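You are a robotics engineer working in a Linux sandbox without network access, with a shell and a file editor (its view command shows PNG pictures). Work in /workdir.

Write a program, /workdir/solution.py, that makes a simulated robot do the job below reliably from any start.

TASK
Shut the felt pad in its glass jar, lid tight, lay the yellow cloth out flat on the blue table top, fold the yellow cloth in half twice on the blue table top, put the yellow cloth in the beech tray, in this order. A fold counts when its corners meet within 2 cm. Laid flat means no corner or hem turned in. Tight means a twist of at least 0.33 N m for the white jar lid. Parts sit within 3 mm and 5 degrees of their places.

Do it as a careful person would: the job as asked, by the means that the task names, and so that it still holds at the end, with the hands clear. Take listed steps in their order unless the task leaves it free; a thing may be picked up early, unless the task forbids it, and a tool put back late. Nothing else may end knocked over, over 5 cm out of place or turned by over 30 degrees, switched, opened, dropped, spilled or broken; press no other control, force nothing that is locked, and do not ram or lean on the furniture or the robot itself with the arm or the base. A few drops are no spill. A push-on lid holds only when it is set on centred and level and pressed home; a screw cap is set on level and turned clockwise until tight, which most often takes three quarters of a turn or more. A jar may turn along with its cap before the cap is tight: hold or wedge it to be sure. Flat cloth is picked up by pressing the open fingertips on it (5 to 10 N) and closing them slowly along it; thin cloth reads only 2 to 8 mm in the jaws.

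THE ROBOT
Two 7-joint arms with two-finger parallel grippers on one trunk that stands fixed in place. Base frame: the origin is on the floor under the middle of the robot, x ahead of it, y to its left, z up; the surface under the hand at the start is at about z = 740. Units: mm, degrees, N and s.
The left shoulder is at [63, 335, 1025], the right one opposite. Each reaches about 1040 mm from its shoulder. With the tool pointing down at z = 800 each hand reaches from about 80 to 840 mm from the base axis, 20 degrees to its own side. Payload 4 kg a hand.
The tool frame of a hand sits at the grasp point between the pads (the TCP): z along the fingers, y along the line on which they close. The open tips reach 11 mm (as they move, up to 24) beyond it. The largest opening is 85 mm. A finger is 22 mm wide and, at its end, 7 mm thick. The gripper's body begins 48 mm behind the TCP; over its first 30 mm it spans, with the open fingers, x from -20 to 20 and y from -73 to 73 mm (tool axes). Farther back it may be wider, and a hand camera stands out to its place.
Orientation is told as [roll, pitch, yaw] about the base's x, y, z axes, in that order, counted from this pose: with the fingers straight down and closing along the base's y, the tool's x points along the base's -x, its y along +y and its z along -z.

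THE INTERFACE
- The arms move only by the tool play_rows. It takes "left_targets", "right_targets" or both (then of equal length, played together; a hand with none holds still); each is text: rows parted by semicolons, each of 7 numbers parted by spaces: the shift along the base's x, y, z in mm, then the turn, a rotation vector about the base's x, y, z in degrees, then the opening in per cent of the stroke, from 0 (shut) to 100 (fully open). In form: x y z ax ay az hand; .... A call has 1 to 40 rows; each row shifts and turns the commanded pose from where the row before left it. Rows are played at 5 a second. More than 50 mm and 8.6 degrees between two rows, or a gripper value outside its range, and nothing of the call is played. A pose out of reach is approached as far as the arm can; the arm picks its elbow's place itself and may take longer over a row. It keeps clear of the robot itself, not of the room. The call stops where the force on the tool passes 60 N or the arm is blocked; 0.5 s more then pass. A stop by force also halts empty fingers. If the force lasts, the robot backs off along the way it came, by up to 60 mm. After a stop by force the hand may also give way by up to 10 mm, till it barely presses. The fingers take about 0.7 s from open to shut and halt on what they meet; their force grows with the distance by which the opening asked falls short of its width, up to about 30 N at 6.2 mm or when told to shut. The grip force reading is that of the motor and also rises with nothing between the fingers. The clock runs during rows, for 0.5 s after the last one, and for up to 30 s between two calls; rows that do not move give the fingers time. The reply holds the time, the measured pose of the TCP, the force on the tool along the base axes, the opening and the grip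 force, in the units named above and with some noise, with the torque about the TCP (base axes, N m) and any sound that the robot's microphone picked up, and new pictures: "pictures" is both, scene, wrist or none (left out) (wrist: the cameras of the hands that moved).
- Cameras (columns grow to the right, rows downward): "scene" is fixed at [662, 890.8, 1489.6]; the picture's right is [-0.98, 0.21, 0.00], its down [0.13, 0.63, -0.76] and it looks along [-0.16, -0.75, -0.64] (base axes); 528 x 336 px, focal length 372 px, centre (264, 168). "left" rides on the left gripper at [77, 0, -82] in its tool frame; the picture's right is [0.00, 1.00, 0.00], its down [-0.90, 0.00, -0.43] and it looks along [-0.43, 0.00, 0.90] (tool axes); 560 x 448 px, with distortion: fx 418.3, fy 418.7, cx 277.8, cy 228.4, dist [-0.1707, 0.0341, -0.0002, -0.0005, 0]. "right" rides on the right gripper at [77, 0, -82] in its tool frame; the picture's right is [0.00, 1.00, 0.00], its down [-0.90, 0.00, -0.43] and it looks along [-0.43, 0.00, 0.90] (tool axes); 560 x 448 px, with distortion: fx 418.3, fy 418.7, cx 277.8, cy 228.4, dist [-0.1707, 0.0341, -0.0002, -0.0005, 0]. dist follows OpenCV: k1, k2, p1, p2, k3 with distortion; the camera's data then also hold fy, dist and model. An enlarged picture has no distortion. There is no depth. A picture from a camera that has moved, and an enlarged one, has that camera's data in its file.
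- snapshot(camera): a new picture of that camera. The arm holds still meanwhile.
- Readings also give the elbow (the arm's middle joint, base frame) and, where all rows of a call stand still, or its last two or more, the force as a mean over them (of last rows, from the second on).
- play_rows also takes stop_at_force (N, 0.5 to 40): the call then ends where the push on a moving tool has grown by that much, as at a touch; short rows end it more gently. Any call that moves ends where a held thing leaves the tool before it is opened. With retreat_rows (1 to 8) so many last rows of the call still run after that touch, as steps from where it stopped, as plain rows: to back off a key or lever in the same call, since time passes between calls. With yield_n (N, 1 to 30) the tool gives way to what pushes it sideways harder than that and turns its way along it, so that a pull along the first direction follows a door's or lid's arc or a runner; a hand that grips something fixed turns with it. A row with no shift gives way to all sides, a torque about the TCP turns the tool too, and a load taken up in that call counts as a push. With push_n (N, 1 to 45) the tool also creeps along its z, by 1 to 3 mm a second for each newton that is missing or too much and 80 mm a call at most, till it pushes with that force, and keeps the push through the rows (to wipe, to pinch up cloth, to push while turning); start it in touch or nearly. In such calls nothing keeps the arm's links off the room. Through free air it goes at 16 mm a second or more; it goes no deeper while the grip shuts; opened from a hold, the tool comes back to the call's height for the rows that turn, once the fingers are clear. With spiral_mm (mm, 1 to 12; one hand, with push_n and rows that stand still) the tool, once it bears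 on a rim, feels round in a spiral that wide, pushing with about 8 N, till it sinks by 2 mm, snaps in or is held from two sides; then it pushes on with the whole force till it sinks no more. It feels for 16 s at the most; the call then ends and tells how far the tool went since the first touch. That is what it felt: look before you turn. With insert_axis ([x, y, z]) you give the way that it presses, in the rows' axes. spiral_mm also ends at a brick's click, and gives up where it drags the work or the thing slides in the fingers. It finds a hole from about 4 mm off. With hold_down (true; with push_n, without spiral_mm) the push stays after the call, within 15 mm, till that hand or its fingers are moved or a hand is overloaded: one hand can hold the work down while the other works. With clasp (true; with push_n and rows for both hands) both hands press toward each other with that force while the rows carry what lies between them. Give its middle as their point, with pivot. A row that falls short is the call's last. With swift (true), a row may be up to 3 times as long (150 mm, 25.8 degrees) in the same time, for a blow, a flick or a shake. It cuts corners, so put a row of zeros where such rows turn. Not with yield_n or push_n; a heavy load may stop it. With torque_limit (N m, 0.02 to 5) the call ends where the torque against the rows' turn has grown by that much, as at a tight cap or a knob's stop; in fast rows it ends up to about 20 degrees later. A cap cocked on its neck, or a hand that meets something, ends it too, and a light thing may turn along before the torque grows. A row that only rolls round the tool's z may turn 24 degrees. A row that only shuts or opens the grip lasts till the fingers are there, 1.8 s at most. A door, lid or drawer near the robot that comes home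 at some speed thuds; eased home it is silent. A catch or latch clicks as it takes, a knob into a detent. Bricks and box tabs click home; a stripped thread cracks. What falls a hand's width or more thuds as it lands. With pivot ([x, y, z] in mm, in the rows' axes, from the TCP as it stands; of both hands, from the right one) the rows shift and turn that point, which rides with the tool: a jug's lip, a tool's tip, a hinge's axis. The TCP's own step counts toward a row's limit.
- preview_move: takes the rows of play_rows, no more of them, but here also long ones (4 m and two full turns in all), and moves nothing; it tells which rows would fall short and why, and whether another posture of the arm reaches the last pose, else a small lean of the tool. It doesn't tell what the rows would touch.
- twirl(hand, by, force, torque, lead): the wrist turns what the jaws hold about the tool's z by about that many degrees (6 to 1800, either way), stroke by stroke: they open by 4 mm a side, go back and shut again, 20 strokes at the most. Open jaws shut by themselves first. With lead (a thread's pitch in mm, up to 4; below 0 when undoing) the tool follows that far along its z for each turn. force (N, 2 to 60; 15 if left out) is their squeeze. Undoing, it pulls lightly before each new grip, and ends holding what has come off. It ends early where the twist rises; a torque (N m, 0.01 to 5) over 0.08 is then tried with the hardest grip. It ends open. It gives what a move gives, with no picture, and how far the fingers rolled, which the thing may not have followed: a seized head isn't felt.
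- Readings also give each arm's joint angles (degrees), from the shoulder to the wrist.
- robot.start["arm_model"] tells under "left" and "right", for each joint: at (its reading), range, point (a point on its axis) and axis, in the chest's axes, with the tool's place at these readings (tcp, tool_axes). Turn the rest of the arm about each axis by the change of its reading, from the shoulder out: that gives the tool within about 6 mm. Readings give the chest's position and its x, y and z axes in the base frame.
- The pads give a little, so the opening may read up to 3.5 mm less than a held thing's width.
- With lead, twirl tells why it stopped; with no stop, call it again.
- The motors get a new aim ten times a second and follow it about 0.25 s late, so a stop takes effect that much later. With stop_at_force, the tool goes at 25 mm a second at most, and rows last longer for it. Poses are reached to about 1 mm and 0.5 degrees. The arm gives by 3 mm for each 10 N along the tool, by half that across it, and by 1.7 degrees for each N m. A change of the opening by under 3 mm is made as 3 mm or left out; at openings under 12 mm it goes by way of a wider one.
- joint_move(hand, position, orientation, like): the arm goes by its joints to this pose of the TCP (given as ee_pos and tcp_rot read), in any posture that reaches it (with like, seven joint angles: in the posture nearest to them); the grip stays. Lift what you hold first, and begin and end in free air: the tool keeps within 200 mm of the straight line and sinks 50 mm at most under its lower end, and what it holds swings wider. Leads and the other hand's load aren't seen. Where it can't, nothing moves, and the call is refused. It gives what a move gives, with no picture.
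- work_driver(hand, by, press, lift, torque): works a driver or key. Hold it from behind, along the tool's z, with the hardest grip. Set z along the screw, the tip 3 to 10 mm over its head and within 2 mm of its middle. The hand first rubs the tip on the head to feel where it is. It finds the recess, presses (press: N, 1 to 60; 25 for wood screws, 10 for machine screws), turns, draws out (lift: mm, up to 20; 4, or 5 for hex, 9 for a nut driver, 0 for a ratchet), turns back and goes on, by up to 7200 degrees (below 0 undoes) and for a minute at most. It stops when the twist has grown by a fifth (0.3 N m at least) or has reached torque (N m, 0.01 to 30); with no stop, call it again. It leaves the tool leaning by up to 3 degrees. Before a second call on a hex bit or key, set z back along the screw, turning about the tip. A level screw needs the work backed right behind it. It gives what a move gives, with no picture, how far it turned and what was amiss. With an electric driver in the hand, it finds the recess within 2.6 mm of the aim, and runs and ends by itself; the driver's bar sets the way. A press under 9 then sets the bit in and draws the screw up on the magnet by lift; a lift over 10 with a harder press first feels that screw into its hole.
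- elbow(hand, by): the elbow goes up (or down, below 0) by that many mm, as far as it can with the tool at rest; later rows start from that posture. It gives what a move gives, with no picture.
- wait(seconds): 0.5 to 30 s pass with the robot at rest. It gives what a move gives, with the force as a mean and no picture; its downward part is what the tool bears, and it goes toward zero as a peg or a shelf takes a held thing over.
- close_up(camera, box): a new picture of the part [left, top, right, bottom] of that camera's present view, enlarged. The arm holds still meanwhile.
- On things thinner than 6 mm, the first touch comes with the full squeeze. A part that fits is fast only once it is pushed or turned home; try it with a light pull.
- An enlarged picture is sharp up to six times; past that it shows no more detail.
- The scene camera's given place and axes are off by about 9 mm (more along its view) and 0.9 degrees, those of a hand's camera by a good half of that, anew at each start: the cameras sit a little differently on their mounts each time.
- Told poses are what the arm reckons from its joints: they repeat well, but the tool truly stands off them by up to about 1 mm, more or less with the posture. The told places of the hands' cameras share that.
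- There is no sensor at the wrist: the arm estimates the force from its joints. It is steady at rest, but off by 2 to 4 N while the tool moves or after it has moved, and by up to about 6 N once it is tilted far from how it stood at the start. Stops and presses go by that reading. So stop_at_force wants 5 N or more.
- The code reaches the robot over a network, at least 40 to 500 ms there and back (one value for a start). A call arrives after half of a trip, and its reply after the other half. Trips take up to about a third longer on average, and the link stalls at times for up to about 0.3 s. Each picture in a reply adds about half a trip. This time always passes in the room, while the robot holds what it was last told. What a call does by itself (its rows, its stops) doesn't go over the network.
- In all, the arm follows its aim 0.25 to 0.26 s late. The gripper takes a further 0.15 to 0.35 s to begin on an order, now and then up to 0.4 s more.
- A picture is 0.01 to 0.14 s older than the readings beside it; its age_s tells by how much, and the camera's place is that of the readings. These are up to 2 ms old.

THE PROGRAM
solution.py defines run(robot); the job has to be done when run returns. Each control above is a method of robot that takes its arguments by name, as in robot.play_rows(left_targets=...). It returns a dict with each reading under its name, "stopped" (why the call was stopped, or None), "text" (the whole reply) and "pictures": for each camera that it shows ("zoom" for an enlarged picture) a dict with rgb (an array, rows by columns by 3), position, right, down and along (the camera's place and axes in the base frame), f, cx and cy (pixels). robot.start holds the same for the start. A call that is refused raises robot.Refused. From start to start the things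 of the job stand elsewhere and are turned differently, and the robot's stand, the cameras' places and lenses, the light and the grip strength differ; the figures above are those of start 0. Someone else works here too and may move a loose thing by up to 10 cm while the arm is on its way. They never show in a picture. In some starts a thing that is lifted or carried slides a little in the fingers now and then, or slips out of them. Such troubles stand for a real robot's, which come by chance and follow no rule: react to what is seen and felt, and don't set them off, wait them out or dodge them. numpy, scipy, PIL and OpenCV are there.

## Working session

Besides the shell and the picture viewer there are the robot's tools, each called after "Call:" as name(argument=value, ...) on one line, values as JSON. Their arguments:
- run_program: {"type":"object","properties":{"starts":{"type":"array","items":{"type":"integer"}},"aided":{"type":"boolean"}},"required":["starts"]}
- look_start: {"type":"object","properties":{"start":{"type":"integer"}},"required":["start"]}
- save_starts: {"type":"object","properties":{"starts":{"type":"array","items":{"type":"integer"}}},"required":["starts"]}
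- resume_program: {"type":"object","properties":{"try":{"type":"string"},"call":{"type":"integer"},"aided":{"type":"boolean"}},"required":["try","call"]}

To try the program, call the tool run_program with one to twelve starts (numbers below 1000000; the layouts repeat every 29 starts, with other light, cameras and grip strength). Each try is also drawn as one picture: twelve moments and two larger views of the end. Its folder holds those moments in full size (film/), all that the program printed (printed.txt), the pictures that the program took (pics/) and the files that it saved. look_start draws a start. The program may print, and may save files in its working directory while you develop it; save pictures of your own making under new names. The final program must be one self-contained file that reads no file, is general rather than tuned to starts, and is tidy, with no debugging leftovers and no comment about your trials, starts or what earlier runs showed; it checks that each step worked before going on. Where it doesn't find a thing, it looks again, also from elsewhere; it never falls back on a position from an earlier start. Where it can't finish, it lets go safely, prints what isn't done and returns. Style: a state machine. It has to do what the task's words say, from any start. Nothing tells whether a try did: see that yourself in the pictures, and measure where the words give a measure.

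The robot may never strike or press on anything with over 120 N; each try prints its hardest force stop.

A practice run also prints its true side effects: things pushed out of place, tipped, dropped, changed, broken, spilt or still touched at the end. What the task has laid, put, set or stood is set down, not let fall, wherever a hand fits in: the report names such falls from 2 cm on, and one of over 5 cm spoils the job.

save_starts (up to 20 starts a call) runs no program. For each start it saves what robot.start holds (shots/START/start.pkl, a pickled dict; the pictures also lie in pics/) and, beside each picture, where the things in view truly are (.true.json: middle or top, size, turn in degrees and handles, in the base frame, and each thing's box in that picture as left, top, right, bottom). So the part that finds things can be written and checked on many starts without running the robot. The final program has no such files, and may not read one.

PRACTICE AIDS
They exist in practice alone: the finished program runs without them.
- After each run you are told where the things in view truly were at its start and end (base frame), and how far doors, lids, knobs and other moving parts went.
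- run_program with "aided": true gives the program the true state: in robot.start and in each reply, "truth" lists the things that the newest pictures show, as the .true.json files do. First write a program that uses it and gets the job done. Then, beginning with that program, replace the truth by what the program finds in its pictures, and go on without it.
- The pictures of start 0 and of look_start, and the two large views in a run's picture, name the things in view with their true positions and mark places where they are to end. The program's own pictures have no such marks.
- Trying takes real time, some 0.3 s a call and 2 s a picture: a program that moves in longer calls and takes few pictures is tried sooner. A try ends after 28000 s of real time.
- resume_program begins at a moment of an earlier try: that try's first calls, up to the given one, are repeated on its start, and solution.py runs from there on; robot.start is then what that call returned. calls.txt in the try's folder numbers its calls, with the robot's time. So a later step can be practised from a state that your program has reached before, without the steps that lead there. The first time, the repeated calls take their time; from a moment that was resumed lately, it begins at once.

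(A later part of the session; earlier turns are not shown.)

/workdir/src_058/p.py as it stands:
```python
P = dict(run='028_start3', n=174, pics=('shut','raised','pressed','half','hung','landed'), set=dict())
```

```bash
cd /workdir && cat src/h_job.py && cat src/dev.py
```

```text
# ---------------------------------------------------------------- the job

class Job:
    """The state machine. Each state does one step, checks it, and names the next state."""

    TRIES = {"begin": 3, "search": 8, "calibrate": 4, "stand_jar": 8, "free_things": 4, "pad": 8, "lid": 8, "tighten": 5,
             "park": 4, "flatten": 60, "second_fold": 8, "tug": 8, "stow": 6, "check": 8}

    def __init__(self, robot):
        self.cell = Cell(robot)
        self.cloth = ClothWork(self.cell)
        self.jar = None
        self.calibrated = []
        self.swept = False
        self.tries = dict.fromkeys(self.TRIES, 0)
        self.to_do = ["the pad is not in the jar", "the lid is not tight", "the cloth has not lain flat",
                      "the cloth is not folded twice", "the cloth is not in the tray"]

    def run(self, state="begin"):
        while state and self.tries[state] < self.TRIES[state]:
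            self.tries[state] += 1
            try:
                state = getattr(self, state)()
            except Trouble as trouble:
                print(f"{state}: {trouble}")
                self.make_safe()
                state = self.after_trouble(state)
        self.make_safe()
        print("Not done: " + "; ".join(self.to_do) if self.to_do else "The job is done.")

    def make_safe(self):
        try:
            self.cell.let_go()
        except Trouble as trouble:
            print(f"letting go: {trouble}")

    def after_trouble(self, state):
        if state in ("calibrate", "stand_jar", "free_things", "pad", "lid", "tighten", "park"):
            return "search"
        return state

    def done(self, text):
        if text in self.to_do:
            self.to_do.remove(text)

    def begin(self):
        self.cell.find_top()
        for side in sorted(SIDES, key=lambda side: -abs(self.cell.top.rest(side).heading)):
            self.cell.arms.swing(side, self.cell.top.rest(side))
        self.cell.find_top()
        return "search"

    def search(self):
        cell = self.cell
        shut = SHUT_JAR in cell.places
        if not cell.search((SHUT_JAR,) if shut else (JAR, PAD, LID)):
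            if not cell.tray or not cell.outline or not cell.places:
                raise Trouble("not all the things show")
            return "free_things"
        self.jar = self.jar or JarWork(cell)
        if shut:
            return "tighten" if "the lid is not tight" in self.to_do else "park"
        return "calibrate" if not self.calibrated else "stand_jar"

    def calibrate(self):
        side = OTHER[self.jar.hand] if self.calibrated else self.jar.hand
        self.cell.calibrate(side, known=bool(self.calibrated))
        self.calibrated.append(side)
        return "pad" if len(self.calibrated) == 2 else "stand_jar"

    def stand_jar(self):
        if not self.jar.stand_jar(JAR):
            return "free_things"
        return "pad" if len(self.calibrated) == 2 else "calibrate"

    def free_things(self):
        outline = self.cloth.look()
        self.cloth.shove(outline)
        return "search"

    def pad(self):
        if not self.jar.pad_is_in():
            if not self.jar.fetch(PAD):
                return "free_things"
            self.jar.put_pad_in()
            return "pad"
        self.done("the pad is not in the jar")
        del self.cell.places[PAD]
        return "lid"

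    def lid(self):
        if not self.jar.fetch(LID):
            return "free_things"
        self.jar.screw_lid_on()
        return "tighten"

    def tighten(self):
        if not self.jar.stand_jar(SHUT_JAR):
            return "free_things"
        if not self.jar.tighten(0.6 if self.tries["tighten"] < 3 else 0.48):
            return "tighten"
        self.done("the lid is not tight")
        return "park"

    def park(self):
        return "flatten" if self.jar.park() else "free_things"

    def flatten(self):
        outline = self.cloth.look()
        if is_flat(outline) and self.cell.top.margin(outline.points) > 0.0:
            self.done("the cloth has not lain flat")
            if self.cloth.fold(outline, (0, 1), None, bias=3.0):
                return "second_fold"
        elif dog_ears(outline) and not self.swept:
            self.swept = True
            self.cloth.sweep(dog_ears(outline), outline)
            return "flatten"
        self.swept = False
        self.cloth.spread_out(outline)
        return "flatten"

    def second_fold(self):
        outline = self.cloth.look(TOP + 4.0)
        if fold_miss(outline, *self.cloth.size) > 40.0 or not self.cloth.fold(outline, (0,), self.cloth.crease, bias=BIAS):
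            return "flatten"
        return "tug"

    def tug(self):
        outline = self.cloth.look(TOP + 7.0)
        if fold_miss(outline, *self.cloth.size) > 40.0:
            return "flatten"
        self.cloth.tow(outline, tugs)
        return "stow"

    def stow(self):
        self.cell.look_at_tray()
        outline = self.cloth.look(TOP + 7.0)
        if fold_miss(outline, *self.cloth.size) > 40.0:
            return "flatten"
        return "check" if self.cloth.tow(outline, partial(tows, self.cell.top, self.cell.tray)) else "flatten"

    def check(self):
        outline = self.cloth.look(TRAY_FLOOR + 7.0)
        if self.cell.tray.margin(outline.points) < 2.0 or fold_miss(outline, *self.cloth.size) > 40.0:
            return "flatten"
        self.done("the cloth is not folded twice")
        self.done("the cloth is not in the tray")
        return None


def run(robot):
    Job(robot).run()


# ================================================================ dev only
import os, time, json, pickle, sys, traceback
LOG = open('log.txt', 'w')
START = int(os.path.basename(os.getcwd()).split('start')[-1]) if 'start' in os.path.basename(os.getcwd()) else -1
np.set_printoptions(precision=1, suppress=True, linewidth=200)
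def log(*a): print(*a, file=LOG, flush=True)
class Enough(BaseException): pass
class Spy:
    def __init__(s, robot):
        s._r = robot; s.start = robot.start; s.Refused = robot.Refused; s.n = 0; s.truth = {}; s.t0 = time.time(); s.clock = 0
        s._see(robot.start)
    def _see(s, r):
        for x in r.get('truth') or []: s.truth[x['name']] = x
    def __getattr__(s, name):
        def f(**k):
            s.n += 1
            who = '<'.join([fr.name for fr in traceback.extract_stack()[::-1] if fr.name not in ('f', 'w', 'call', 'play', 'go', 'can_play', '<genexpr>', '<listcomp>', '<dictcomp>')][:2])
            opt = {a: b for a, b in k.items() if not a.endswith('_targets') and (a, b) != ('pictures', 'none') and a != 'insert_axis'}
            try: r = getattr(s._r, name)(**k)
            except s.Refused as e:
                log(f'[{s.n}] {name} {who} {opt} REFUSED {e}'); s.n -= 1; raise
            if name == 'preview_move':
                if 'fall short' in r['text']: log(f'[{s.n}] PREVIEW {who}', r['text'].replace('\n', ' | ').replace('hand would fall short', '').replace('; another posture of the arm reaches the last pose', '')[:230])
                return r
            s._see(r); s.clock = r.get('clock') or s.clock
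            hands = [h for h in SIDES if h + '_targets' in k or k.get('hand') == h]
            n = max([k[h + '_targets'].count(';') + 1 for h in SIDES if h + '_targets' in k], default=0)
            o = f"[{s.n}] {r.get('clock')}s {name if name != 'play_rows' else str(n) + 'r'} {who} {opt if opt and name != 'joint_move' else ''}"
            if 'left_ee_pos' in r:
                for h in hands:
                    P = read_pose(r, h)
                    o += f" |{h[0]} {P.p} h{P.heading:.0f} l{P.lean.round().astype(int)} F{np.array(r[h+'_contact_force'])} Mz{r[h+'_moment'][2]} gap {r[h+'_finger_gap']}/{r[h+'_grasp_force']:.0f}"
            extra = [l for l in r['text'].split('\n') if l.strip() and not l.startswith(('left_', 'right_', 'clock', 'chest', 'taken')) and 'joints allow' not in l]
            if extra and name not in ('snapshot', 'close_up'): o += '\n      ! ' + ' | '.join(extra)[:260]
            log(o)
            return r
        return f
SPY = None; REC = []; JOB = None
LIMIT = float(os.environ.get('LIMIT', 0)) or None
def tcloth():
    c = SPY.truth.get('yellow cloth')
    if not c: return None
    q = np.array(c['own_corners']); d = cdist(q, q)
    return f"open {c['lies_open']} top {c['top_z']} q {q.astype(int).tolist()} sides {[int(d[i, (i + 1) % 4]) for i in range(4)]} diag {int(d[0, 2])},{int(d[1, 3])}"
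def tthing(n):
    t = SPY.truth.get(n)
    return t and f"{n[-3:]} {t['centre']} yaw {t['yaw']} tilt {t['tilt']}"
NAMES = {'jar': 'glass jar', 'pad': 'felt pad', 'lid': 'white jar lid', 'shut jar': 'white jar lid'}
def hook(owner, name, after=None, before=None):
    f = owner[name] if isinstance(owner, dict) else getattr(owner, name)
    def w(*a, **k):
        if before: before(*a, **k)
        r = f(*a, **k)
        if after: after(r, *a, **k)
        return r
    if isinstance(owner, dict): owner[name] = w
    else: setattr(owner, name, w)
def rec(kind, **k):
    REC.append(dict(kind=kind, n=SPY.n, clock=SPY.clock, truth=dict(SPY.truth), **k)); pickle.dump(REC, open('rec.pkl', 'wb'))
def err(disc, xy):
    t = SPY.truth.get(NAMES[disc.name]); return t and (xy - np.array(t['centre'][:2]))
LAST = {}
def _view(r, cell, cam): LAST['view'] = dict(picture=r.picture, mount=cell.mounts[cam].copy(), cast=np.array(cell.casts[cam]), cam=cam)
def _look(o, cloth, *a):
    c = o.corners(); T = cloth.cell.top
    log(f'  LOOK share {o.share:.3f} whole {o.whole} flat {is_flat(o)} sides {sides_of(c).round()} miss {cloth.size and round(fold_miss(o, *cloth.size))} TRUE', tcloth())
    px = View(LAST['view']['picture'], LAST['view']['mount']).pixels(np.column_stack([o.points, np.full(len(o.points), TOP)]))
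    box = np.clip([*px.min(0) - 25, *px.max(0) + 25], 0, [560, 448, 560, 448]).astype(int).tolist()
    zoom = SPY.close_up(camera=LAST['view']['cam'], box=box)['pictures']['zoom']
    rec('look', zoom=zoom, points=o.points, view=LAST['view'], top=(T.centre, T.u, T.half), trail=cloth.trail, size=cloth.size, crease=cloth.crease, tray=(cloth.cell.tray.centre, cloth.cell.tray.u))
def _pinch(cloth, p):
    T = cloth.cell.top; fold = not next(iter(p.carry.holds.values())).gather
    log('  PLAN', f"fold {fold} span {p.carry.span:.0f}->{p.lay.span} cost {p.cost:.0f} turn {p.carry.turn:.0f} way {wrap(bearing(p.lane.way)-bearing(T.u)):.0f} edge {T.local(p.lane.edge).astype(int)}",
        ' '.join(f"{s[0]}{T.local(h.point).astype(int)} cl{wrap(bearing(h.closing)-bearing(T.u)):.0f} tilt{norm(h.lean):.0f}" for s, h in p.carry.holds.items()))
    rec('plan', holds={s: (h.point, h.closing) for s, h in p.carry.holds.items()}, edge=p.lane.edge, way=p.lane.way, fold=fold, span=p.lay.span, lay=(p.lay.glide, p.lay.back, p.lay.smooth), variant=VARIANT.get('name'), cost=p.cost, turn=p.carry.turn)
BASE = 0
def plain(x):
    import dataclasses
    if isinstance(x, Disc): return ('Disc', x.name)
    if dataclasses.is_dataclass(x): return ('DC', type(x).__name__, {f.name: plain(getattr(x, f.name)) for f in dataclasses.fields(x)})
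    if isinstance(x, dict): return {plain(k): plain(v) for k, v in x.items()}
    return x
def fancy(x):
    if isinstance(x, tuple) and len(x) and isinstance(x[0], str) and x[0] == 'Disc': return {d.name: d for d in SHOWN}[x[1]]
    if isinstance(x, tuple) and len(x) and isinstance(x[0], str) and x[0] == 'DC': return globals()[x[1]](**fancy(x[2]))
    if isinstance(x, dict): return {fancy(k): fancy(v) for k, v in x.items()}
    return x
STATES = {}
def save_state(job, name):
    import copy
    own = lambda o, skip: {k: v for k, v in vars(o).items() if k not in skip}
    STATES[SPY.n + BASE] = copy.deepcopy(plain(dict(state=name, cell=own(job.cell, ('arms',)), asked=job.cell.arms.asked, hand=job.jar and job.jar.hand,
                         cloth=own(job.cloth, ('cell', 'arms')), job=own(job, ('cell', 'cloth', 'jar')))))
    pickle.dump(STATES, open('states.pkl', 'wb'))
def load_state(robot, run, n):
    global BASE
    BASE = n; S = fancy(pickle.load(open(f'/workdir/runs/{run}/states.pkl', 'rb'))[n]); job = Job(robot)
    vars(job.cell).update(S['cell']); vars(job.cloth).update(S['cloth']); vars(job).update(S['job']); job.cell.arms.asked = S['asked']
    job.tries = dict.fromkeys(Job.TRIES, 0)
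    if S['hand']: job.jar = JarWork(job.cell); job.jar.hand = S['hand']
    return job, S['state']
def _state(name):
    def before(job):
        log(f'STATE {name} n={SPY.n + BASE} t={SPY.clock} real={time.time() - SPY.t0:.0f}')
        save_state(job, name)
        if STOP(name, SPY.clock): raise Enough()
    return before
STOP = lambda name, clock: clock > 660
for _n in Job.TRIES:
    if hasattr(Job, _n): hook(Job, _n, before=_state(_n))
hook(Cell, 'view', _view)
hook(Cell, 'search', lambda r, c, discs: log('  SEARCH', r, 'top', c.top.centre, f'{bearing(c.top.u):.1f}', c.top.half, 'tray', c.tray and (c.tray.centre, round(bearing(c.tray.u))), (SPY.truth.get('beech tray') or {}).get('centre'), (SPY.truth.get('beech tray') or {}).get('yaw'), {d.name: err(d, xy) for d, xy in c.places.items()}))
hook(globals(), 'find_disc', lambda r, v, d, t, near=None, within=130., least=1., tray=None: within < 30 and log(f'  DISC {d.name} within {within} score {r[1]:.2f} err', err(d, r[0])))
hook(Cell, 'spot', lambda r, c, d, *a: log(f'  SPOT {d.name} gone {r:.1f} err', err(d, c.places[d]), *[tthing(n) for n in ('glass jar', 'white jar lid') if d is SHUT_JAR]))
hook(Cell, 'calibrate', lambda r, c, side, known: log('  CAL', side, c.mounts[side][:3], np.array2string(c.mounts[side][3:], precision=2), 'err', err(JAR, c.places[JAR])))
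hook(ClothWork, 'look', _look)
hook(ClothWork, 'lay_down', before=_pinch)
hook(globals(), 'routes_to_tow', lambda r, T, o, cr, f: log('  STOW', len(r), r and (list(r[0][0]), len(r[0][1]), 'turn', round(wrap(bearing(r[0][2]) - bearing(cr))))))
hook(ClothWork, 'sweep', before=lambda c, cs, o: (log('  SWEEP', len(cs), [round(o.depth(x.point)) for x in cs]), rec('sweep', at=[x.point for x in cs])))
hook(ClothWork, 'stretch', lambda r, c, p: log(f'  STRETCH {p.carry.span:.0f} -> {p.carry.span * p.carry.spread:.0f}'))
def _follow(r, c, route, speed, pictures='none'):
    if PEEK and (c.size or not c.arms.asked): SPY.snapshot(camera='scene'); log('     now', tcloth())
PEEK = False
hook(ClothWork, 'follow', _follow)
_print = print
def print(*a, **k):
    _print(*a, **k)
    if 'file' not in k: _print('PRINT', *a, file=LOG, flush=True)
_run = run
def main(robot): _run(robot)
def run(robot):
    global SPY
    SPY = Spy(robot)
    try: main(SPY)
    except Enough: log('ENOUGH')
    except Exception: log(traceback.format_exc()); print('EXC')
    log('END', SPY.clock, f'real {time.time() - SPY.t0:.0f}')
```

```bash
cd /workdir && cat src/d_plan.py
```

```text
# ---------------------------------------------------------------- planning a lay

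PINCH = 50.0  # the opening with which the fingers are set on the cloth
GATHER = 18.0  # how far the hand follows the outer finger in, so that the inner one stands still
HEM = 66.0  # the cloth between its edge and the inner finger
SCOOP = 35.0  # how much of the folded cloth the fingers scoop up
TRAIL = 145.0  # how far behind the hand the point lies that drawn cloth turns about
ROLL, CREST, TUG = 12.0, 100.0, 100.0
LEANS = [(a, b) for a in range(-72, 73, 12) for b in range(-60, 61, 12) if np.hypot(a, b) < 74]


@dataclass
class Pinch(Pose):
    """Open fingertips on the cloth: the way that they gather it, how far the hand follows, the place where they
    end up holding it, that point of the tool, and the corner's `loose` and `roll`."""
    closing: np.ndarray = None
    gather: float = 0.0
    point: np.ndarray = None
    tip: np.ndarray = None
    loose: bool = False
    roll: float = 0.0

    def gathered(self, pose, gap, opening=PINCH):
        """Where the hand that stands at `pose` is to be when its fingers have closed from `opening` to `gap`."""
        tips = pose.p + pose.axes @ [self.tip[0], 0.0, tip_length(opening)] + at(self.closing * self.gather, 0.0)
        return Pose(tips, pose.heading, pose.lean + self.closing * self.roll).carrying([self.tip[0], 0.0, tip_length(gap)])


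def pinch_offers(corner, outline, sense, fussy):
    """Ways to pinch the cloth at a corner, with the camera to one side (sense 1 or -1) of the closing line.
    The hand leans only across that line, so that both fingertips touch."""
    slides = sorted(itertools.product(range(0, 61, 6), range(0, 31, 6)), key=norm)
    gather = GATHER * (corner.outer > -PINCH / 2)
    offers = []
    for angle in corner.angle + np.array([0.0] if corner.exact else [0.0, 15.0, -15.0, 30.0, -30.0, 45.0, -45.0, 67.0, -67.0, 90.0]):
        c, s = ray(angle)
        closing = c * corner.inward + s * corner.along
        first = corner.point + corner.along * (corner.inset + abs(s) * PINCH / 2) + corner.inward * (corner.outer + abs(c) * PINCH / 2)
        spots = (first + a * corner.along + b * corner.inward for a, b in slides)
        spot = next((p for p in spots if corner.exact or min(outline.depth(p + k * closing * PINCH / 2) for k in (-1, 1)) > 2.0), None)
        if spot is None:
            continue
        heading = bearing(closing) + 90.0 * sense
        for tilt in np.arange(-48.0, 49.0, 8.0):
            if corner.loose and tilt * ray(heading) @ corner.along < LEAN:
                continue
            edge = -11.0 * np.sign(tilt)
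            cost = 0.5 * abs(tilt) + fussy * abs(angle - corner.angle) + 0.5 * norm(spot - first)
            pinch = Pinch(at(spot, TOP + 1.0), heading, ray(heading) * tilt + closing * corner.roll / 2, cost, closing, gather,
                          spot + closing * gather, np.array([edge, 0.0, tip_length(0.0)]), corner.loose, corner.roll)
            offers.append(pinch.carrying([edge, 0.0, tip_length(PINCH)]))
    return offers


def pinches(table, corners, outline, fussy):
    """All the sets of pinches, by hand, with which one or two corners can be taken."""
    offers = [{sense: pinch_offers(corner, outline, sense, fussy) for sense in (1, -1)} for corner in corners]
    found = (table.choose({side: offer[sense] for side, offer, sense in zip(sides, offers, senses)}, PINCH)
             for sides in itertools.permutations(SIDES, len(corners))
             for senses in itertools.product((1, -1), repeat=len(corners)))
    return [holds for holds in found if holds]


def cost_of(poses):
    return sum(pose.cost for pose in poses.values())


def unwinds(first, second):
    """Whether a wrist would have to go the long way round between two sets of poses."""
    return any(abs(spin(side, second[side]) - spin(side, pose)) > 150.0 for side, pose in first.items())


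@dataclass
class Lane:
    """Where cloth is laid: the hands start above `start` and go along `way`; its trailing edge ends at `edge`."""
    start: np.ndarray
    edge: np.ndarray
    way: np.ndarray
    over_edge: bool
    cost: float


@dataclass
class Lay:
    """What is to be done with the cloth: it is `length` long, `head` of it in the fingers or ahead of them, and `width`
    wide, and is to lie on the `floor` within `area`; the hands may first pull it taut, `span` apart at the most."""
    area: Patch
    length: float
    width: float
    head: float = HEM
    span: float = 0.0
    fussy: float = 1.0
    glide: float = 34.0
    back: float = 0.0
    smooth: float = 0.0
    ahead: float = 0.0
    short: float = 20.0
    pitch: float = 0.0
    graze: float = 0.0
    drags: tuple = (90.0, 50.0, 20.0)

    @property
    def tail(self):
        return self.length - self.head

    def lanes(self, table):
        area = self.area
        for angle in np.arange(0.0, 360.0, 22.5):
            way = turned(area.u, angle)
            over_edge = bool(way @ table.v > 0.99)
            for drag in (0.0,) if over_edge else self.drags:
                length = self.length + drag
                slack = area.half - (np.abs(ray(angle)) * length + np.abs(ray(angle + 90.0)) * self.width) / 2
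                if slack.min() < 0.0:
                    continue
                for u, v in itertools.product(*(np.linspace(-s, s, 1 + 2 * int(np.ceil(s / 70))) for s in slack)):
                    edge = area.point(u, v) - way * (length / 2 - drag)
                    back = table.local(edge)[1] + table.half[1] + 22.0 if over_edge else drag or 115.0
                    cost = (0.0 if over_edge else 23.0 + 0.3 * (self.drags[0] - drag)) + 8.0 * (np.abs([u, v]) >= slack).sum()
                    yield Lane(edge - way * back, edge, way, over_edge, cost + 0.01 * np.hypot(u, v))


@dataclass
class Carry:
    """Cloth in one or both hands. The line between them is to be turned by `turn`, and made `spread` times as long."""
    table: Table
    holds: dict
    turn: float
    spread: float = 1.0

    @property
    def middle(self):
        return np.mean([hold.point for hold in self.holds.values()], axis=0)

    @property
    def span(self):
        return 2.0 * norm(next(iter(self.holds.values())).point - self.middle)

    def points(self, middle, short=0.0):
        """The places of the hands round a middle, with `short` degrees of the turn still to come."""
        return {side: middle + turned(hold.point - self.middle, self.turn - short) * self.spread
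                for side, hold in self.holds.items()}

    def poses(self, points, z, short=0.0, opening=0.0, pitch=(0.0, 0.0)):
        """Poses that hold the cloth at these points, the fingers pointing as nearly `pitch` off straight down as may be.
        With an opening, they are to let go there: the fingertips' lowest corner is at z, and either finger has that much room."""
        offers, touching = {}, opening > 0.0
        for side, hold in self.holds.items():
            heading = hold.heading + self.turn - short
            first = hold.lean @ ray(hold.heading)
            wanted = norm(pitch) * np.sign(pitch @ left_of(ray(heading)))
            lag = (STAGES * (WIDE - 14.0) + 14.0 - PINCH) / 2 * hold.loose * (at(unit(pitch), 0.0) if norm(pitch) else -UP)
            offers[side] = []
            for a, b in LEANS:
                if hold.loose and a * np.sign(first) < LEAN - 5.0:
                    continue
                cost = 0.5 * abs(a) + 0.2 * abs(a - first) + (1.5 if touching else 0.7) * abs(b - wanted)
                pose = Pose(at(points[side], z) + lag, heading, turned(np.array([a, b], float), heading), cost)
                rise = 11.0 * abs(pose.axes[2, 0]) + hold.tip[0] * pose.axes[2, 0] + 8.0 * abs(pose.axes[2, 1])
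                offers[side].append(pose.carrying(hold.tip - pose.axes[2] * rise * touching))
        return self.table.choose(offers, 2.0 * opening)

    def route(self, marks):
        """Poses for each of the marks, or None if one is out of reach or a wrist would have to unwind on the way."""
        found = []
        for mark in marks:
            poses = self.poses(*mark)
            if not poses or found and unwinds(found[-1], poses):
                return None
            found.append(poses)
        return found

    def lift(self, hub, lay):
        """Up from the top and round, till the cloth hangs free over the hub."""
        height = lay.tail + 70.0
        parts = np.linspace(0.0, 1.0, 2 + int(abs(self.turn) / 30.0 + 1.0))
        return self.route((self.points(self.middle + (hub - self.middle) * part, short),
                           TOP + 80.0 + (height - 80.0) * min(1.0, 1.6 * part), short)
                          for part, short in zip(parts, self.turn * (1.0 - parts)))

    def run(self, lane, lay):
        """From hanging free, down along the lane to the floor. The cloth's end brushes the floor first, or its edge."""
        if lane.over_edge:
            hang = min(200.0, lay.tail - 50.0)
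            marks = [(lane.start, hang), (lane.start + lane.way * 0.85 * hang, lay.glide + 6.0)]
        else:
            graze = max(60.0, norm(lane.edge - lane.start) - 30.0) if lay.graze else 60.0
            marks = [(lane.start, lay.tail + 12.0 + lay.graze), (lane.start + lane.way * graze, lay.tail - 18.0 + lay.graze)]
        marks = [(self.points(xy), TOP + z) for xy, z in [(lane.start, lay.tail + 70.0), *marks]]
        pitch = lane.way * lay.pitch
        marks.append((self.points(lane.edge + lane.way * (lay.tail - lay.short)), TOP + lay.glide, 0.0, 0.0, pitch))
        end = self.points(lane.edge + lane.way * (lay.tail - lay.back))
        if lay.pitch:
            marks.append((end, TOP + 5.0, 0.0, 1.0, pitch))
        return self.route(marks + [(end, TOP + 5.0, 0.0, PINCH)] * (lay.pitch >= 0.0))


def strain(side, xy):
    """Roughly how many degrees the hand has to lean to get there."""
    return max(0.0, norm(xy - SHOULDER[side][:2]) - 660.0) / 5.0


@dataclass(eq=False)
class Plan:
    lay: Lay
    carry: Carry
    lane: Lane
    hub: np.ndarray
    cost: float
    lift: list = None
    run: list = None

    def __lt__(self, other):
        return self.cost < other.cost

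    @property
    def wide(self):
        """The carry with the hands as far apart as they may come."""
        return replace(self.carry, spread=max(1.0, self.lay.span / max(self.carry.span, 1.0)))


def drafts(table, zone, outline, corners, lay):
    """Pairings of pinches and lanes, with a first guess of their cost.
    A held hem comes out flat only if it lands the same side up as it lay, which is what sets the turn."""
    spots, lanes = zone.grid(30.0, -110.0).reshape(-1, 2), list(lay.lanes(table))
    for holds in pinches(table, corners, outline, lay.fussy):
        points = [hold.point for hold in holds.values()]
        body = corners[0].inward if len(points) == 1 else left_of(unit(points[1] - points[0]))
        bodies = [body * np.sign(body @ (outline.middle - points[0]))] if next(iter(holds.values())).gather else [body, -body]
        hub = min(spots, key=lambda xy: max(norm(xy - SHOULDER[side][:2]) for side in holds) + 0.3 * norm(xy - zone.centre))
        for lane, body in itertools.product(lanes, bodies):
            turn = wrap(bearing(-lane.way) - bearing(body))
            plan = Plan(lay, Carry(table, holds, turn), lane, hub, cost_of(holds) + lane.cost + abs(turn) / 9.0)
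            strains = [strain(side, xy) for middle in (lane.start, lane.edge + lane.way * lay.tail)
                       for side, xy in plan.wide.points(middle).items()]
            if max(strains) < 75.0 and (len(points) == 1 or abs(turn) < 140.0):
                yield replace(plan, cost=plan.cost + 0.5 * sum(strains))


def repriced(plans, surcharge, patience):
    """The plans, which come cheapest first, in the order that they have with a surcharge; None rules a plan out.
    The cheapest so far is given out at the latest when `patience` of them are waiting."""
    waiting = []
    for plan in plans:
        while waiting and (waiting[0].cost <= plan.cost or len(waiting) > patience):
            yield heapq.heappop(waiting)
        more = surcharge(plan)
        if more is not None:
            plan.cost += more
            heapq.heappush(waiting, plan)
    yield from sorted(waiting)


def plans_to_lay(table, zone, outline, corners, lay, after=lambda plan: 0.0):
    """Ways to take the cloth by the corners and lay it, the cheapest first. `after` tells what a plan costs later on."""
    lifts = {}

    def work_out(plan):
        wide, key = plan.wide, (id(plan.carry.holds), round(plan.carry.turn))
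        if key not in lifts:
            lifts[key] = wide.poses(wide.points(plan.hub), TOP + lay.tail + 70.0) and plan.carry.lift(plan.hub, lay)
        plan.lift = lifts[key]
        plan.run = plan.lift and wide.run(plan.lane, lay)
        return 0.5 * cost_of(plan.run[-1]) if plan.run and not unwinds(plan.lift[-1], plan.run[0]) else None

    plans = repriced(sorted(drafts(table, zone, outline, corners, lay)), after, 1000)
    return repriced(itertools.islice(plans, 400), work_out, 14)


def middle_line(corners, k, crease=None):
    """The two ends of the line that halves the k-th side of a rectangle and the opposite one, to be pinched astride.
    If the cloth has a crease toward some way, its layers are loose at the other end."""
    ends = [(corners[i] + corners[(i + 1) % 4]) / 2 for i in (k, (k + 2) % 4)]
    along = unit(ends[1] - ends[0])
    loose = [crease is not None and way @ crease > 0.0 for way in (along, -along)]
    return [Corner(end, way, left_of(along), inset=INSET if free else 11.0, outer=-PINCH / 2, exact=True, loose=free)
            for end, way, free in zip(ends, (along, -along), loose)]


def plans_to_fold(table, zone, tray, outline, k, crease):
    """Ways to halve the k-th side of the cloth, the cheapest first, with a look ahead to the next step: the pinch for
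    the second fold, or if there is a crease already, the way into the tray."""
    corners, costs = outline.corners(), {}
    lengths = sides_of(corners)
    length, width = lengths[[k, k - 2]].mean() / 2, lengths[[k - 1, k - 3]].mean()

    def next_step(plan):
        lane = plan.lane
        key = tuple(np.round(np.concatenate([lane.edge / 30.0, lane.way * 10.0])))
        if key not in costs and crease is None:
            strip = Patch(lane.edge + lane.way * length / 2, left_of(lane.way), np.array([width, length]) / 2).corners
            costs[key] = min(map(cost_of, pinches(table, middle_line(strip, 0), Outline(strip), 3.0)), default=500.0)
        elif key not in costs:
            hitch = lane.edge + lane.way * (length - SCOOP + TUG)
            found = tows(table, tray, hitch, lane.way, length) if zone.margin(hitch + lane.way * (SCOOP + 25.0)) > 0.0 else ()
            costs[key] = min((tow.cost for tow in found), default=500.0) + 150.0 * lane.over_edge
        return costs[key]

    lay = Lay(zone, length, width, head=PINCH / 2, **VARIANT["fold2" if crease is not None else "fold1"])
    return plans_to_lay(table, zone, outline, middle_line(corners, k, crease), lay, next_step)


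@dataclass
class Tow:
    """The places of a hand that draws the folded cloth along, its heights, and by how much the cloth has turned at each."""
    places: np.ndarray
    heights: np.ndarray
    turns: np.ndarray
    cost: float = 0.0


def tugs(hitch, crease, _):
    """A short pull straight on."""
    yield Tow(hitch + np.outer([0.5 * TUG, TUG - 10.0, TUG], crease), TOP + np.array([24.0, 24.0, 7.0]), np.zeros(3))


def tow_to(goal, way, hitch, crease, lead, ahead):
    """The places of a hand that draws the cloth, never pushing it, to arrive along `way`, and the cloth's heading at each.
    It goes `lead` steps straight on, and then aims at the line of arrival, so many mm `ahead`."""
    places, headings = [hitch], [bearing(crease)]
    while (goal - places[-1]) @ way > 1.0 and len(places) < 24:
        aim = goal - way * max(0.0, (goal - places[-1]) @ way - ahead)
        off = np.clip(wrap(bearing(aim - places[-1]) - headings[-1]), -85.0, 85.0) * (len(places) > lead)
        step = ray(headings[-1] + off) * min(40.0, norm(goal - places[-1]))
        places.append(places[-1] + step)
        headings.append(headings[-1] + wrap(bearing(step + ray(headings[-1]) * TRAIL) - headings[-1]))
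    return np.array(places[1:]), np.array(headings[1:])


def tows(top, tray, hitch, crease, length):
    """The ways into the tray, for cloth that is held at `hitch` and trails `length` back from its crease."""
    for way in (tray.u, tray.v, -tray.u, -tray.v):
        rim, goal = tray.centre - way * TRAY_HALF.mean(), tray.centre + way * (length / 2 - SCOOP + 5.0)
        if (rim - hitch) @ way < 20.0 or way @ top.u < 0.6:
            continue
        for lead, ahead in itertools.product(range(5), (50.0, 100.0, 200.0)):
            places, headings = tow_to(goal, way, hitch, crease, lead, ahead)
            over = int(np.argmax((places - rim) @ way > 0.0))
            skew, aside = abs(wrap(headings[over] - bearing(way))), abs((places[over] - rim) @ left_of(way))
            turns = headings - bearing(crease)
            if norm(places[-1] - goal) < 1.0 and skew < 35.0 and aside < 25.0 and top.margin(places) > 40.0:
                rising = np.interp([tray.margin(xy) for xy in places], [-120.0, -45.0], [24.0, CREST])
                heights = TOP + np.minimum(rising, np.interp(np.linalg.norm(places - goal, axis=1), [0.0, 150.0], [40.0, CREST]))
                heights[-1] = TRAY_FLOOR + 7.0
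                yield Tow(places, heights, turns, 0.4 * np.abs(np.diff(turns, prepend=0.0)).sum() + skew + aside + 0.5 * len(places))


def routes_to_tow(table, outline, crease, tows_from):
    """Pinches at the middle of the last crease, with routes along the tows and the way that the cloth then points; the
    cheapest first. The cloth never hangs free, for then its inner layer would slide out."""
    corners, found = outline.corners(), []
    k = min(range(4), key=lambda k: side_corners(corners, k)[0].inward @ crease)
    ends, length = side_corners(corners, k), sides_of(corners)[[k - 1, k - 3]].mean()
    middle = replace(ends[0], point=(ends[0].point + ends[1].point) / 2, inset=0.0, outer=SCOOP - PINCH, exact=True, roll=ROLL)
    for holds in pinches(table, [middle], outline, 1.0):
        (side, hold), = holds.items()
        for tow in sorted(tows_from(hold.point, -hold.closing, length), key=lambda tow: tow.cost)[:4]:
            carry = Carry(table, holds, tow.turns[-1])
            marks = [({side: xy}, z, carry.turn - turn) for xy, z, turn in zip(tow.places, tow.heights, tow.turns)]
            route = carry.route([({side: hold.point}, max(TOP + 20.0, tow.heights[0] - 30.0), carry.turn), *marks[:-1], (*marks[-1], 34.0)])
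            if route:
                found.append((hold.cost + tow.cost + np.mean([cost_of(poses) for poses in route]), holds, route, turned(-hold.closing, carry.turn)))
    return [item[1:] for item in sorted(found, key=lambda item: item[0])]
```

```bash
cd /workdir && cat src/c_shape.py && cat src/e_cell.py && cat src/exp12.py src/exp13.py src/p.py && cat tools/f2.py
```

```text
def find_tray(view, table):
    """The tray by its rim, or None if it does not show whole."""
    xy = table.grid(2.0, 30.0)
    wood = ndimage.binary_fill_holes(view.sample(view.wooden, xy, TRAY_RIM) > 0.5)
    found = blobs(cv2.morphologyEx(wood.astype(np.uint8), cv2.MORPH_OPEN,
                                   cv2.getStructuringElement(cv2.MORPH_ELLIPSE, (31, 31))))
    tray = Patch.around(xy[found[0][:, 1], found[0][:, 0]]) if found else None
    return replace(tray, half=TRAY_HALF) if tray and np.abs(tray.half - TRAY_HALF).max() < 15.0 else None


@dataclass
class Corner:
    """A place on the cloth's outline to take it by: the way along the line to be held, the way into the cloth,
    and the best angle between the latter and the line on which the fingers close. The fingers stand `inset` along
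    that line, the outer one `outer` into the cloth. An `exact` pinch can't be turned or shifted to fit."""
    point: np.ndarray
    along: np.ndarray
    inward: np.ndarray
    angle: float = 0.0
    inset: float = 9.0
    outer: float = 7.0
    exact: bool = False
    loose: bool = False
    roll: float = 0.0


@dataclass
class Outline:
    """The cloth's outline, anticlockwise at steps of 2 mm, and whether all of it showed."""
    points: np.ndarray
    whole: bool = True

    @staticmethod
    def through(points, whole=True):
        points = np.vstack([points, points[:1]])
        lengths = np.concatenate([[0.0], np.cumsum(np.linalg.norm(np.diff(points, axis=0), axis=1))])
        marks = np.arange(0.0, lengths[-1], 2.0)
        return Outline(np.column_stack([np.interp(marks, lengths, points[:, k]) for k in (0, 1)]), whole)

    @staticmethod
    def find(view, table, level=TOP + 2.0):
        xy = table.grid(1.0, 60.0)
        yellow = ndimage.binary_closing(view.yellow, iterations=2)
        yellow &= ndimage.binary_dilation(ndimage.binary_erosion(yellow, iterations=2), iterations=5)
        found = blobs(view.sample(yellow, xy, level) > 0.5, least=2500)
        if not found:
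            return None
        rows, columns = found[0][::-1, 1], found[0][::-1, 0]
        hidden = view.sample(ndimage.binary_dilation(view.hidden, iterations=3), xy[rows, columns][None], level)[0] > 0
        on_top = (np.abs(table.local(xy[rows, columns])) < table.half - 8.0).all(1)
        points = ndimage.gaussian_filter1d(xy[rows, columns], 1.2, axis=0, mode="wrap")
        return Outline.through(points, not (hidden & on_top).any())

    @property
    def share(self):
        """The part of the cloth's full area that the outline encloses."""
        return cv2.contourArea(self.points.astype(np.float32)) / CLOTH.prod()

    @property
    def middle(self):
        moments = cv2.moments(self.points.astype(np.float32))
        return np.array([moments["m10"], moments["m01"]]) / moments["m00"]

    def depth(self, xy):
        """How far inside of the outline a place lies."""
        return cv2.pointPolygonTest(self.points.astype(np.float32), (float(xy[0]), float(xy[1])), True)

    def stretch(self, index, sense, start, end):
        """The points from start to end mm on from the index, forward (sense 1) or back (sense -1)."""
        return self.points[(index + sense * np.arange(int(start / 2), int(end / 2) + 1)) % len(self.points)]

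    def way(self, index, sense, start=6.0, end=36.0):
        """The way that the outline takes from the index."""
        run = self.stretch(index, sense, start, end)
        return unit(run[len(run) // 2:].mean(0) - run[:len(run) // 2].mean(0))

    def angle(self, index):
        """The inner angle of the outline at the index."""
        return (bearing(self.way(index, -1)) - bearing(self.way(index, 1))) % 360.0

    def tips(self):
        """The indices of the outline's outer corners."""
        before, after = self.points - np.roll(self.points, 7, 0), np.roll(self.points, -7, 0) - self.points
        turns = wrap(np.degrees(np.arctan2(after[:, 1], after[:, 0]) - np.arctan2(before[:, 1], before[:, 0])))
        return np.flatnonzero((turns > 26.0) & (turns == ndimage.maximum_filter1d(turns, 17, mode="wrap")))

    def straight(self, index, sense):
        """For how many mm the outline runs on from the index without a bend."""
        run = self.stretch(index, sense, 0.0, 410.0) - self.points[index]
        bows = np.abs(run @ left_of(units(run).T)) * (np.arange(len(run))[:, None] <= np.arange(len(run)))
        bent = bows.max(0) > 4.0 + 0.035 * np.linalg.norm(run, axis=1)
        return 2.0 * (np.argmax(bent) - 1 if bent.any() else len(run) - 1)

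    def corner(self, first, second):
        """The corner that points out between two ways at right angles, by the stretches of outline next to it."""
        index = int((self.points @ (first + second)).argmax())
        near = self.stretch(index, 1, -40.0, 40.0)
        return first * np.percentile(near @ first, 88) + second * np.percentile(near @ second, 88)

    def corners(self):
        """The four corners of a roughly square-cornered outline, anticlockwise, starting with a long side."""
        box = Patch.around(self.points)
        return np.array([self.corner(box.u * i, box.v * j) for i, j in ((-1, -1), (1, -1), (1, 1), (-1, 1))])


def sides_of(corners):
    return np.linalg.norm(np.roll(corners, -1, 0) - corners, axis=1)


def side_corners(corners, k):
    """The two corners of the side from the k-th corner of a rectangle to the next."""
    along = unit(corners[(k + 1) % 4] - corners[k])
    return [Corner(corners[k], along, left_of(along)), Corner(corners[(k + 1) % 4], -along, left_of(along))]


# ---------------------------------------------------------------- looking about

def view_offers(side, target, distance, spin_by=0.0, aim=(17.0, 0.0), slant=0.0):
    """Poses from which the hand's camera sees the target, as nearly `slant` from straight above as may be."""
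    way = azimuth(side, target)
    for angle in np.arange(-16.0, 57.0, 8.0):
        down, out = ray(angle)
        lean = ray(way) * angle + turned(np.array(aim), way + spin_by)
        if norm(lean) < 66.0:
            yield Pose(target - distance * at(ray(way) * out, -down), way + spin_by, lean, abs(angle - slant)).carrying(CAMERA)


class Cell:
    """The arms and cameras, and what is known of the top and the things on it."""

    def __init__(self, robot):
        self.arms = Arms(robot)
        self.mounts = {camera: np.zeros(6) for camera in SIDES + ("scene",)}
        self.casts = {camera: np.zeros(2) for camera in self.mounts}
        self.top = self.tray = self.outline = None
        self.blue, self.places = [], {}

    def table(self, without=(), cloth=False):
        """The top with the things that the hands have to keep off."""
        things = [[*xy, TOP + disc.height, disc.radius] for disc, xy in self.places.items() if disc not in without]
        if self.tray:
            rim = Outline.through(replace(self.tray, half=self.tray.half - 4.0).corners).points[::8]
            things += [[*xy, TRAY_RIM, 7.0] for xy in rim]
        if cloth and self.outline:
            spots = np.vstack([self.outline.points[::7], Patch.around(self.outline.points).grid(25.0).reshape(-1, 2)])
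            depths = [self.outline.depth(xy) for xy in spots]
            things += [[*xy, TOP + min(25.0 + 1.2 * depth, 85.0), min(depth, 17.0) + 1.0]
                       for xy, depth in zip(spots, depths) if depth > -1.0]
        return replace(self.top, things=np.reshape(things, (-1, 4)))

    def nearer(self, xy):
        return min(SIDES, key=lambda side: norm(xy - SHOULDER[side][:2]))

    def view(self, camera):
        """The camera's picture from the newest reply, or else a new one."""
        picture = (self.arms.reply.get("pictures") or {}).get(camera)
        if picture is None:
            picture = self.arms.call("snapshot", camera=camera)["pictures"][camera]
        cast = View(picture, cast=self.casts[camera]).colour_cast()
        if cast is not None:
            self.casts[camera] = cast
        return View(picture, self.mounts[camera], self.casts[camera])

    def away(self, side):
        return norm(self.arms.pose(side).p - self.top.rest(side).p) > 20.0

    def retire(self, sides=SIDES):
        """Takes these hands to rest: together, or else one by one, if need be by the joints."""
        arms = self.arms
        ways = {side: self.top.way(side, arms.pose(side), self.top.rest(side)) for side in sides if self.away(side)}
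        if ways and arms.can_play(ways):
            return arms.go(ways, tolerance=15.0)
        for side in sorted(ways, key=lambda side: not arms.can_play({side: ways[side]})):
            if arms.can_play({side: ways[side]}):
                arms.go({side: ways[side]}, tolerance=15.0)
            else:
                arms.swing(side, self.top.rest(side))

    def travel(self, goals, gap=STROKE, pictures="none"):
        """Takes empty hands to their goals, and any other to rest. Tells whether there was a way."""
        for _ in range(2):
            ways = {side: self.top.way(side, self.arms.pose(side), goals.get(side) or self.top.rest(side), gap) + [Step(rows=2)]
                    for side in SIDES if side in goals or self.away(side)}
            if self.arms.can_play(ways):
                self.arms.go(ways, pictures=pictures)
                return True
            self.retire()
        return False

    def look(self, side, target, distance, **how):
        """The view of a hand's camera on the target from this far or a little more; None if the hand can't get there."""
        for further in (0.0, 70.0, 140.0, 210.0):
            pose = self.table().first(side, view_offers(side, target, distance + further, **how))
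            if pose and pose.p[2] > TOP + 120.0 and self.travel({side: pose}, pictures="wrist"):
                return self.view(side)
        return None

    def find_top(self):
        """A first idea of the blue top, from the fixed camera; the arms may hide parts of it, each time others."""
        view = self.view("scene")
        self.blue += [view.ground(blob, TOP) for blob in blobs(ndimage.binary_opening(view.blue), least=600)[:2]]
        if not self.blue:
            raise Trouble("the blue top does not show")
        fits = (Table.around(np.vstack(parts)) for count in (1, 2, 3) for parts in itertools.combinations(self.blue, count))
        self.top = min(fits, key=lambda top: norm(top.half - TOP_HALF))

    def survey(self, shift=0.0):
        """Looks over the whole top, and measures it and the tray. Returns the views."""
        views = []
        for part in (0.5, 0.0, -0.55):
            xy = self.top.point(part * self.top.half[0] + shift, 0.0)
            views.append(self.look(self.nearer(xy), at(xy, TOP), 620.0, slant=8.0 + abs(shift) / 8.0))
        views = list(filter(None, views))
        if len(views) < 2:
            raise Trouble("the top can't be looked over")
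        edges = [view.ground(blob, TOP) for view in views for blob in blobs(ndimage.binary_opening(view.blue, iterations=2), 1500)]
        self.top = Table.around(np.vstack([edge for edge in edges if self.top.margin(edge.mean(0)) > 0.0]))
        self.tray = next(filter(None, (find_tray(view, self.top) for view in views)), self.tray)
        outlines = list(filter(None, (Outline.find(view, self.top) for view in views)))
        self.outline = max(outlines, key=lambda outline: (outline.whole, outline.share), default=None)
        return views

    def search(self, discs):
        """Looks for these things all over the top, from other places each time, till all have shown."""
        for shift in (0.0, -110.0, 110.0):
            views = self.survey(shift)
            found = {disc: max((find_disc(view, disc, self.top, tray=self.tray) for view in views), key=lambda hit: hit[1])
                     for disc in discs}
            self.places = {disc: xy for disc, (xy, score) in found.items() if score > SHOWN[disc]}
            if len(self.places) == len(discs) and self.tray:
                return True
        return False

    def spot(self, disc, view):
        """Looks for the thing near its last place; notes and returns how far it has gone, or raises Trouble."""
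        xy, score = find_disc(view, disc, self.top, self.places[disc]) if view else (None, 0.0)
        if score < SHOWN[disc]:
            raise Trouble(f"the {disc.name} does not show where it was")
        gone, self.places[disc] = norm(xy - self.places[disc]), xy
        return gone

    def calibrate(self, side, known):
        """Finds how the hand's camera truly sits, from views of the jar's rim; `known`: the jar's place is known well."""
        sights = []
        for distance, spin_by, aim in ((520.0, 0.0, (12.0, 20.0)), (520.0, 0.0, (12.0, -20.0)), (230.0, -60.0, (8.0, -12.0)),
                                       (230.0, 0.0, (34.0, 0.0)), (230.0, 60.0, (8.0, 12.0))):
            view = self.look(side, at(self.places[JAR], JAR.level), distance, spin_by=spin_by, aim=aim)
            if view is None:
                continue
            guesses = [View(view.picture, np.array([0.0, 0.0, forward, 0.0, 0.0, 0.0]), view.cast) for forward in range(-24, 25, 8)]
            (xy, score), view = max(((find_disc(guess, JAR, self.top, self.places[JAR], 40.0), guess) for guess in guesses),
                                    key=lambda hit: hit[0][1])
            if score > SHOWN[JAR]:
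                rim = at(xy, JAR.level)
                sights.append((view.picture, view.pixels(rim), 0.5 + norm(rim - view.position) / 700.0))

        def misfit(x):
            misses = [(View(picture, x[:6]).ground(pixel, JAR.level)[0] - self.places[JAR] - x[6:]) / spread
                      for picture, pixel, spread in sights]
            return np.concatenate(misses + [x[:3] / [3.5, 3.5, 7.0], x[3:6] / 0.4, x[6:] / (1.0 if known else 30.0)])

        fit = least_squares(misfit, np.zeros(8))
        if len(sights) >= (2 if known else 3) and np.abs(fit.fun[:-8]).max() < 3.5:
            self.mounts[side], self.places[JAR] = fit.x[:6], self.places[JAR] + fit.x[6:]
        elif not known:
            raise Trouble(f"the views of the jar from the {side} hand do not agree")

    def look_at_cloth(self, near, level):
        """The cloth's whole outline, seen from above; it is looked for round `near` first."""
        side, best = self.nearer(near), None
        for hand, distance, spin_by in ((side, 620.0, 0.0), (side, 680.0, 0.0), (side, 680.0, 40.0), (OTHER[side], 680.0, 0.0)):
            view = self.look(hand, at(near, TOP), distance, spin_by=spin_by, aim=(20.0, 0.0), slant=8.0)
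            outline = view and Outline.find(view, self.top, level)
            if outline:
                best, near = outline, Patch.around(outline.points).centre
                if outline.whole:
                    break
        if best is None:
            self.survey()
            best = self.outline
        if best is None:
            raise Trouble("the cloth does not show")
        self.outline = best
        return best

    def look_at_tray(self):
        view = self.look(self.nearer(self.tray.centre), at(self.tray.centre, TOP), 560.0, slant=8.0)
        tray = view and find_tray(view, self.top)
        if tray:
            self.tray = tray
        else:
            self.survey()

    def let_go(self):
        """Sets down whatever the hands may hold, opens them and takes them up."""
        arms = self.arms
        shut = [side for side in SIDES if arms.asked[side] < arms.gap(side) - 1.0]
        if shut and self.top:
            inward = max(60.0 - self.top.half[1] - self.top.local(arms.pose(side).p)[1] for side in shut)
            if inward > 45.0:
                arms.play({side: [Step(arms.pose(side).shifted(at(self.top.v * (inward + 60.0), 0.0)), speed=100.0)] for side in shut})
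            for side in shut:
                pose = arms.pose(side)
                arms.play({side: [Step(pose.raised(min(0.0, TOP + 27.0 - pose.p[2])), speed=100.0)]}, stop_at_force=7.0)
        arms.play({side: [Step(gap=min(STROKE, max(arms.gap(side) + 22.0, PINCH)), rows=5, ramp=True)] for side in SIDES})
        low = [side for side in SIDES if arms.pose(side).p[2] < TRAVEL]
        if low:
            arms.play({side: [Step(arms.pose(side).shifted(-45.0 * arms.pose(side).axes[:, 2] + 10.0 * UP), speed=100.0),
                              Step(arms.pose(side).shifted(-45.0 * arms.pose(side).axes[:, 2] + 110.0 * UP))] for side in low})

RNG = np.random.default_rng(START)
A_ = dict(glide=45.0, short=16.0, back=0.0, smooth=12.0, ahead=6.0)
VARS = [dict(name='o7p36', corner=dict(outer=7.0), lay=dict(A_, pitch=36.0)),
        dict(name='o14p36', corner=dict(outer=14.0), lay=dict(A_, pitch=36.0)),
        dict(name='o14p0', corner=dict(outer=14.0), lay=dict(A_, glide=55.0, short=10.0, back=6.0)),
        dict(name='o12a90', corner=dict(outer=12.0, angle=90.0, inset=12.0), lay=dict(A_, pitch=24.0))]
VARS[3]['corner'].update(outer=12.0, inset=13.0)
FOLD2 = [dict(graze=8.0, drags=(180.0, 140.0, 100.0)), dict(graze=0.1, drags=(90.0, 50.0))]
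VARIANT['fold2'] = FOLD2[START % 3 == 0]
T_FOLD, T_END = 800, 960
STOP = lambda name, clock: name == 'stow' or name == 'flatten' and (clock > T_END or MODE.get('folded'))
MODE = {}
def PEEKAT(c, tag):
    if tag not in MODE.get('tags', ()): return
    ims = [SPY.snapshot(camera=s)['pictures'][s]['rgb'][:, :, ::-1] for s in SIDES]
    cv2.imwrite(f'my_{SPY.n:03d}_{tag}_{MODE["name"]}.png', np.vstack(ims)); log('   now', tag, tcloth())
def kinds(O):
    q = np.array(SPY.truth['yellow cloth']['own_corners'], float); out = []; tips = O.tips()
    for p in q:
        dt = np.linalg.norm(O.points[tips] - p[:2], axis=1)
        out.append('ok' if dt.min() < 8 and abs(O.angle(tips[dt.argmin()]) - 90) < 25 else 'up' if p[2] >= 745 else 'under')
    return q, out
_choices = spreading_choices
def spreading_choices(outline, table, trail):
    q, kind = kinds(outline)
    for worth, corners, slack in _choices(outline, table, trail):
        good = sum(k == 'ok' and norm(p[:2] - c.point) < 15 for c in corners for p, k in zip(q, kind))
        yield worth + (1.5 * good if worth > 2.4 and outline.share > 0.75 else 0), corners, slack
def _flatten(job):
    c = job.cloth; O = c.look(); log('  KINDS', kinds(O)[1])
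    if SPY.clock > T_FOLD and O.share > 0.96:
        MODE.update(tags=(), name='f1')
        if c.fold(O, (0, 1), None, bias=3.0):
            MODE.update(tags=('hung', 'grazed', 'glide'), name='f2', folded=True); return 'second_fold'
    if dog_ears(O) and 'up' in kinds(O)[1] and not job.swept:
        job.swept = True; MODE.update(tags=()); c.sweep(dog_ears(O), O); return 'flatten'
    job.swept = False; c.shares = c.shares[-3:] if O.share < 0.85 else []
    V = VARS[RNG.integers(len(VARS))]
    if O.share <= 0.7: V = VARS[0]
    VARIANT.update(V); MODE.update(tags=('glide', 'landed', 'opened') if O.share > 0.8 else (), name=V['name'])
    c.spread_out(O)
    return 'flatten'
Job.flatten = _flatten; hook(Job, 'flatten', before=_state('flatten'))
hook(Job, 'tug', before=lambda job: MODE.update(tags=()))

STOP = lambda name, clock: name in ('flatten', 'stow') or name == 'tug' and not P.get('tug') and (JOB.cloth.look(TOP + 7.) and True)
KK = [0]
def PEEKAT(c, tag):
    A = c.arms
    if tag in P.get('pics', ()):
        ims = [SPY.snapshot(camera=s)['pictures'][s]['rgb'][:, :, ::-1] for s in SIDES]
        cv2.imwrite(f'my_{KK[0]:02d}_{tag}.png', np.vstack(ims)); KK[0] += 1
    else: SPY.snapshot(camera='scene')
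    log('   now', tag, *[f"{s[0]} {A.gap(s)}/{A.grip(s):.0f}" for s in SIDES], tcloth())
def main(robot):
    global JOB
    JOB, state = load_state(robot, P['run'], P['n'])
    globals().update(P.get('set', {})); VARIANT.update(P.get('var', {}))
    JOB.run(state)
_pk = PEEKAT
def PEEKAT(c, tag):
    _pk(c, tag)
    if tag == P.get('until'): raise Enough()
P = dict(run='028_start3', n=174, pics=('shut','half','hung','landed','opened'), set=dict(), tug=True)
import re,sys,glob,numpy as np
from scipy.spatial.distance import pdist
for d in sorted(sum([glob.glob(f'/workdir/runs/{a}*') for a in sys.argv[1:]],[])):
    print(d.split('/')[-1]); way=None; U=None
    for l in open(d+'/log.txt'):
        if 'PLAN' in l: print(l[:150].rstrip())
        elif l.startswith('PRINT') or 'PREVIEW' in l or 'Traceback' in l or l.startswith('END'): print(l[:200].rstrip())
        elif 'squeeze<' in l: print('     sq',re.findall(r'gap (\S+)',l))
        elif 'follow<' in l and '|' in l: print('     fo',re.findall(r'\|(\w \[.*?\]) (h\S+ l\[.*?\])',l))
        elif (' now ' in l or 'LOOK' in l) and ' q [' in l:
            q=np.array(eval(re.search(r'q (\[\[.*\]\])',l)[1]),float)
            print('  ',l.split('open')[0].strip()[:80] if 'opened' not in l else 'opened',q.astype(int).tolist(),'max %.0f'%pdist(q).max())
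```

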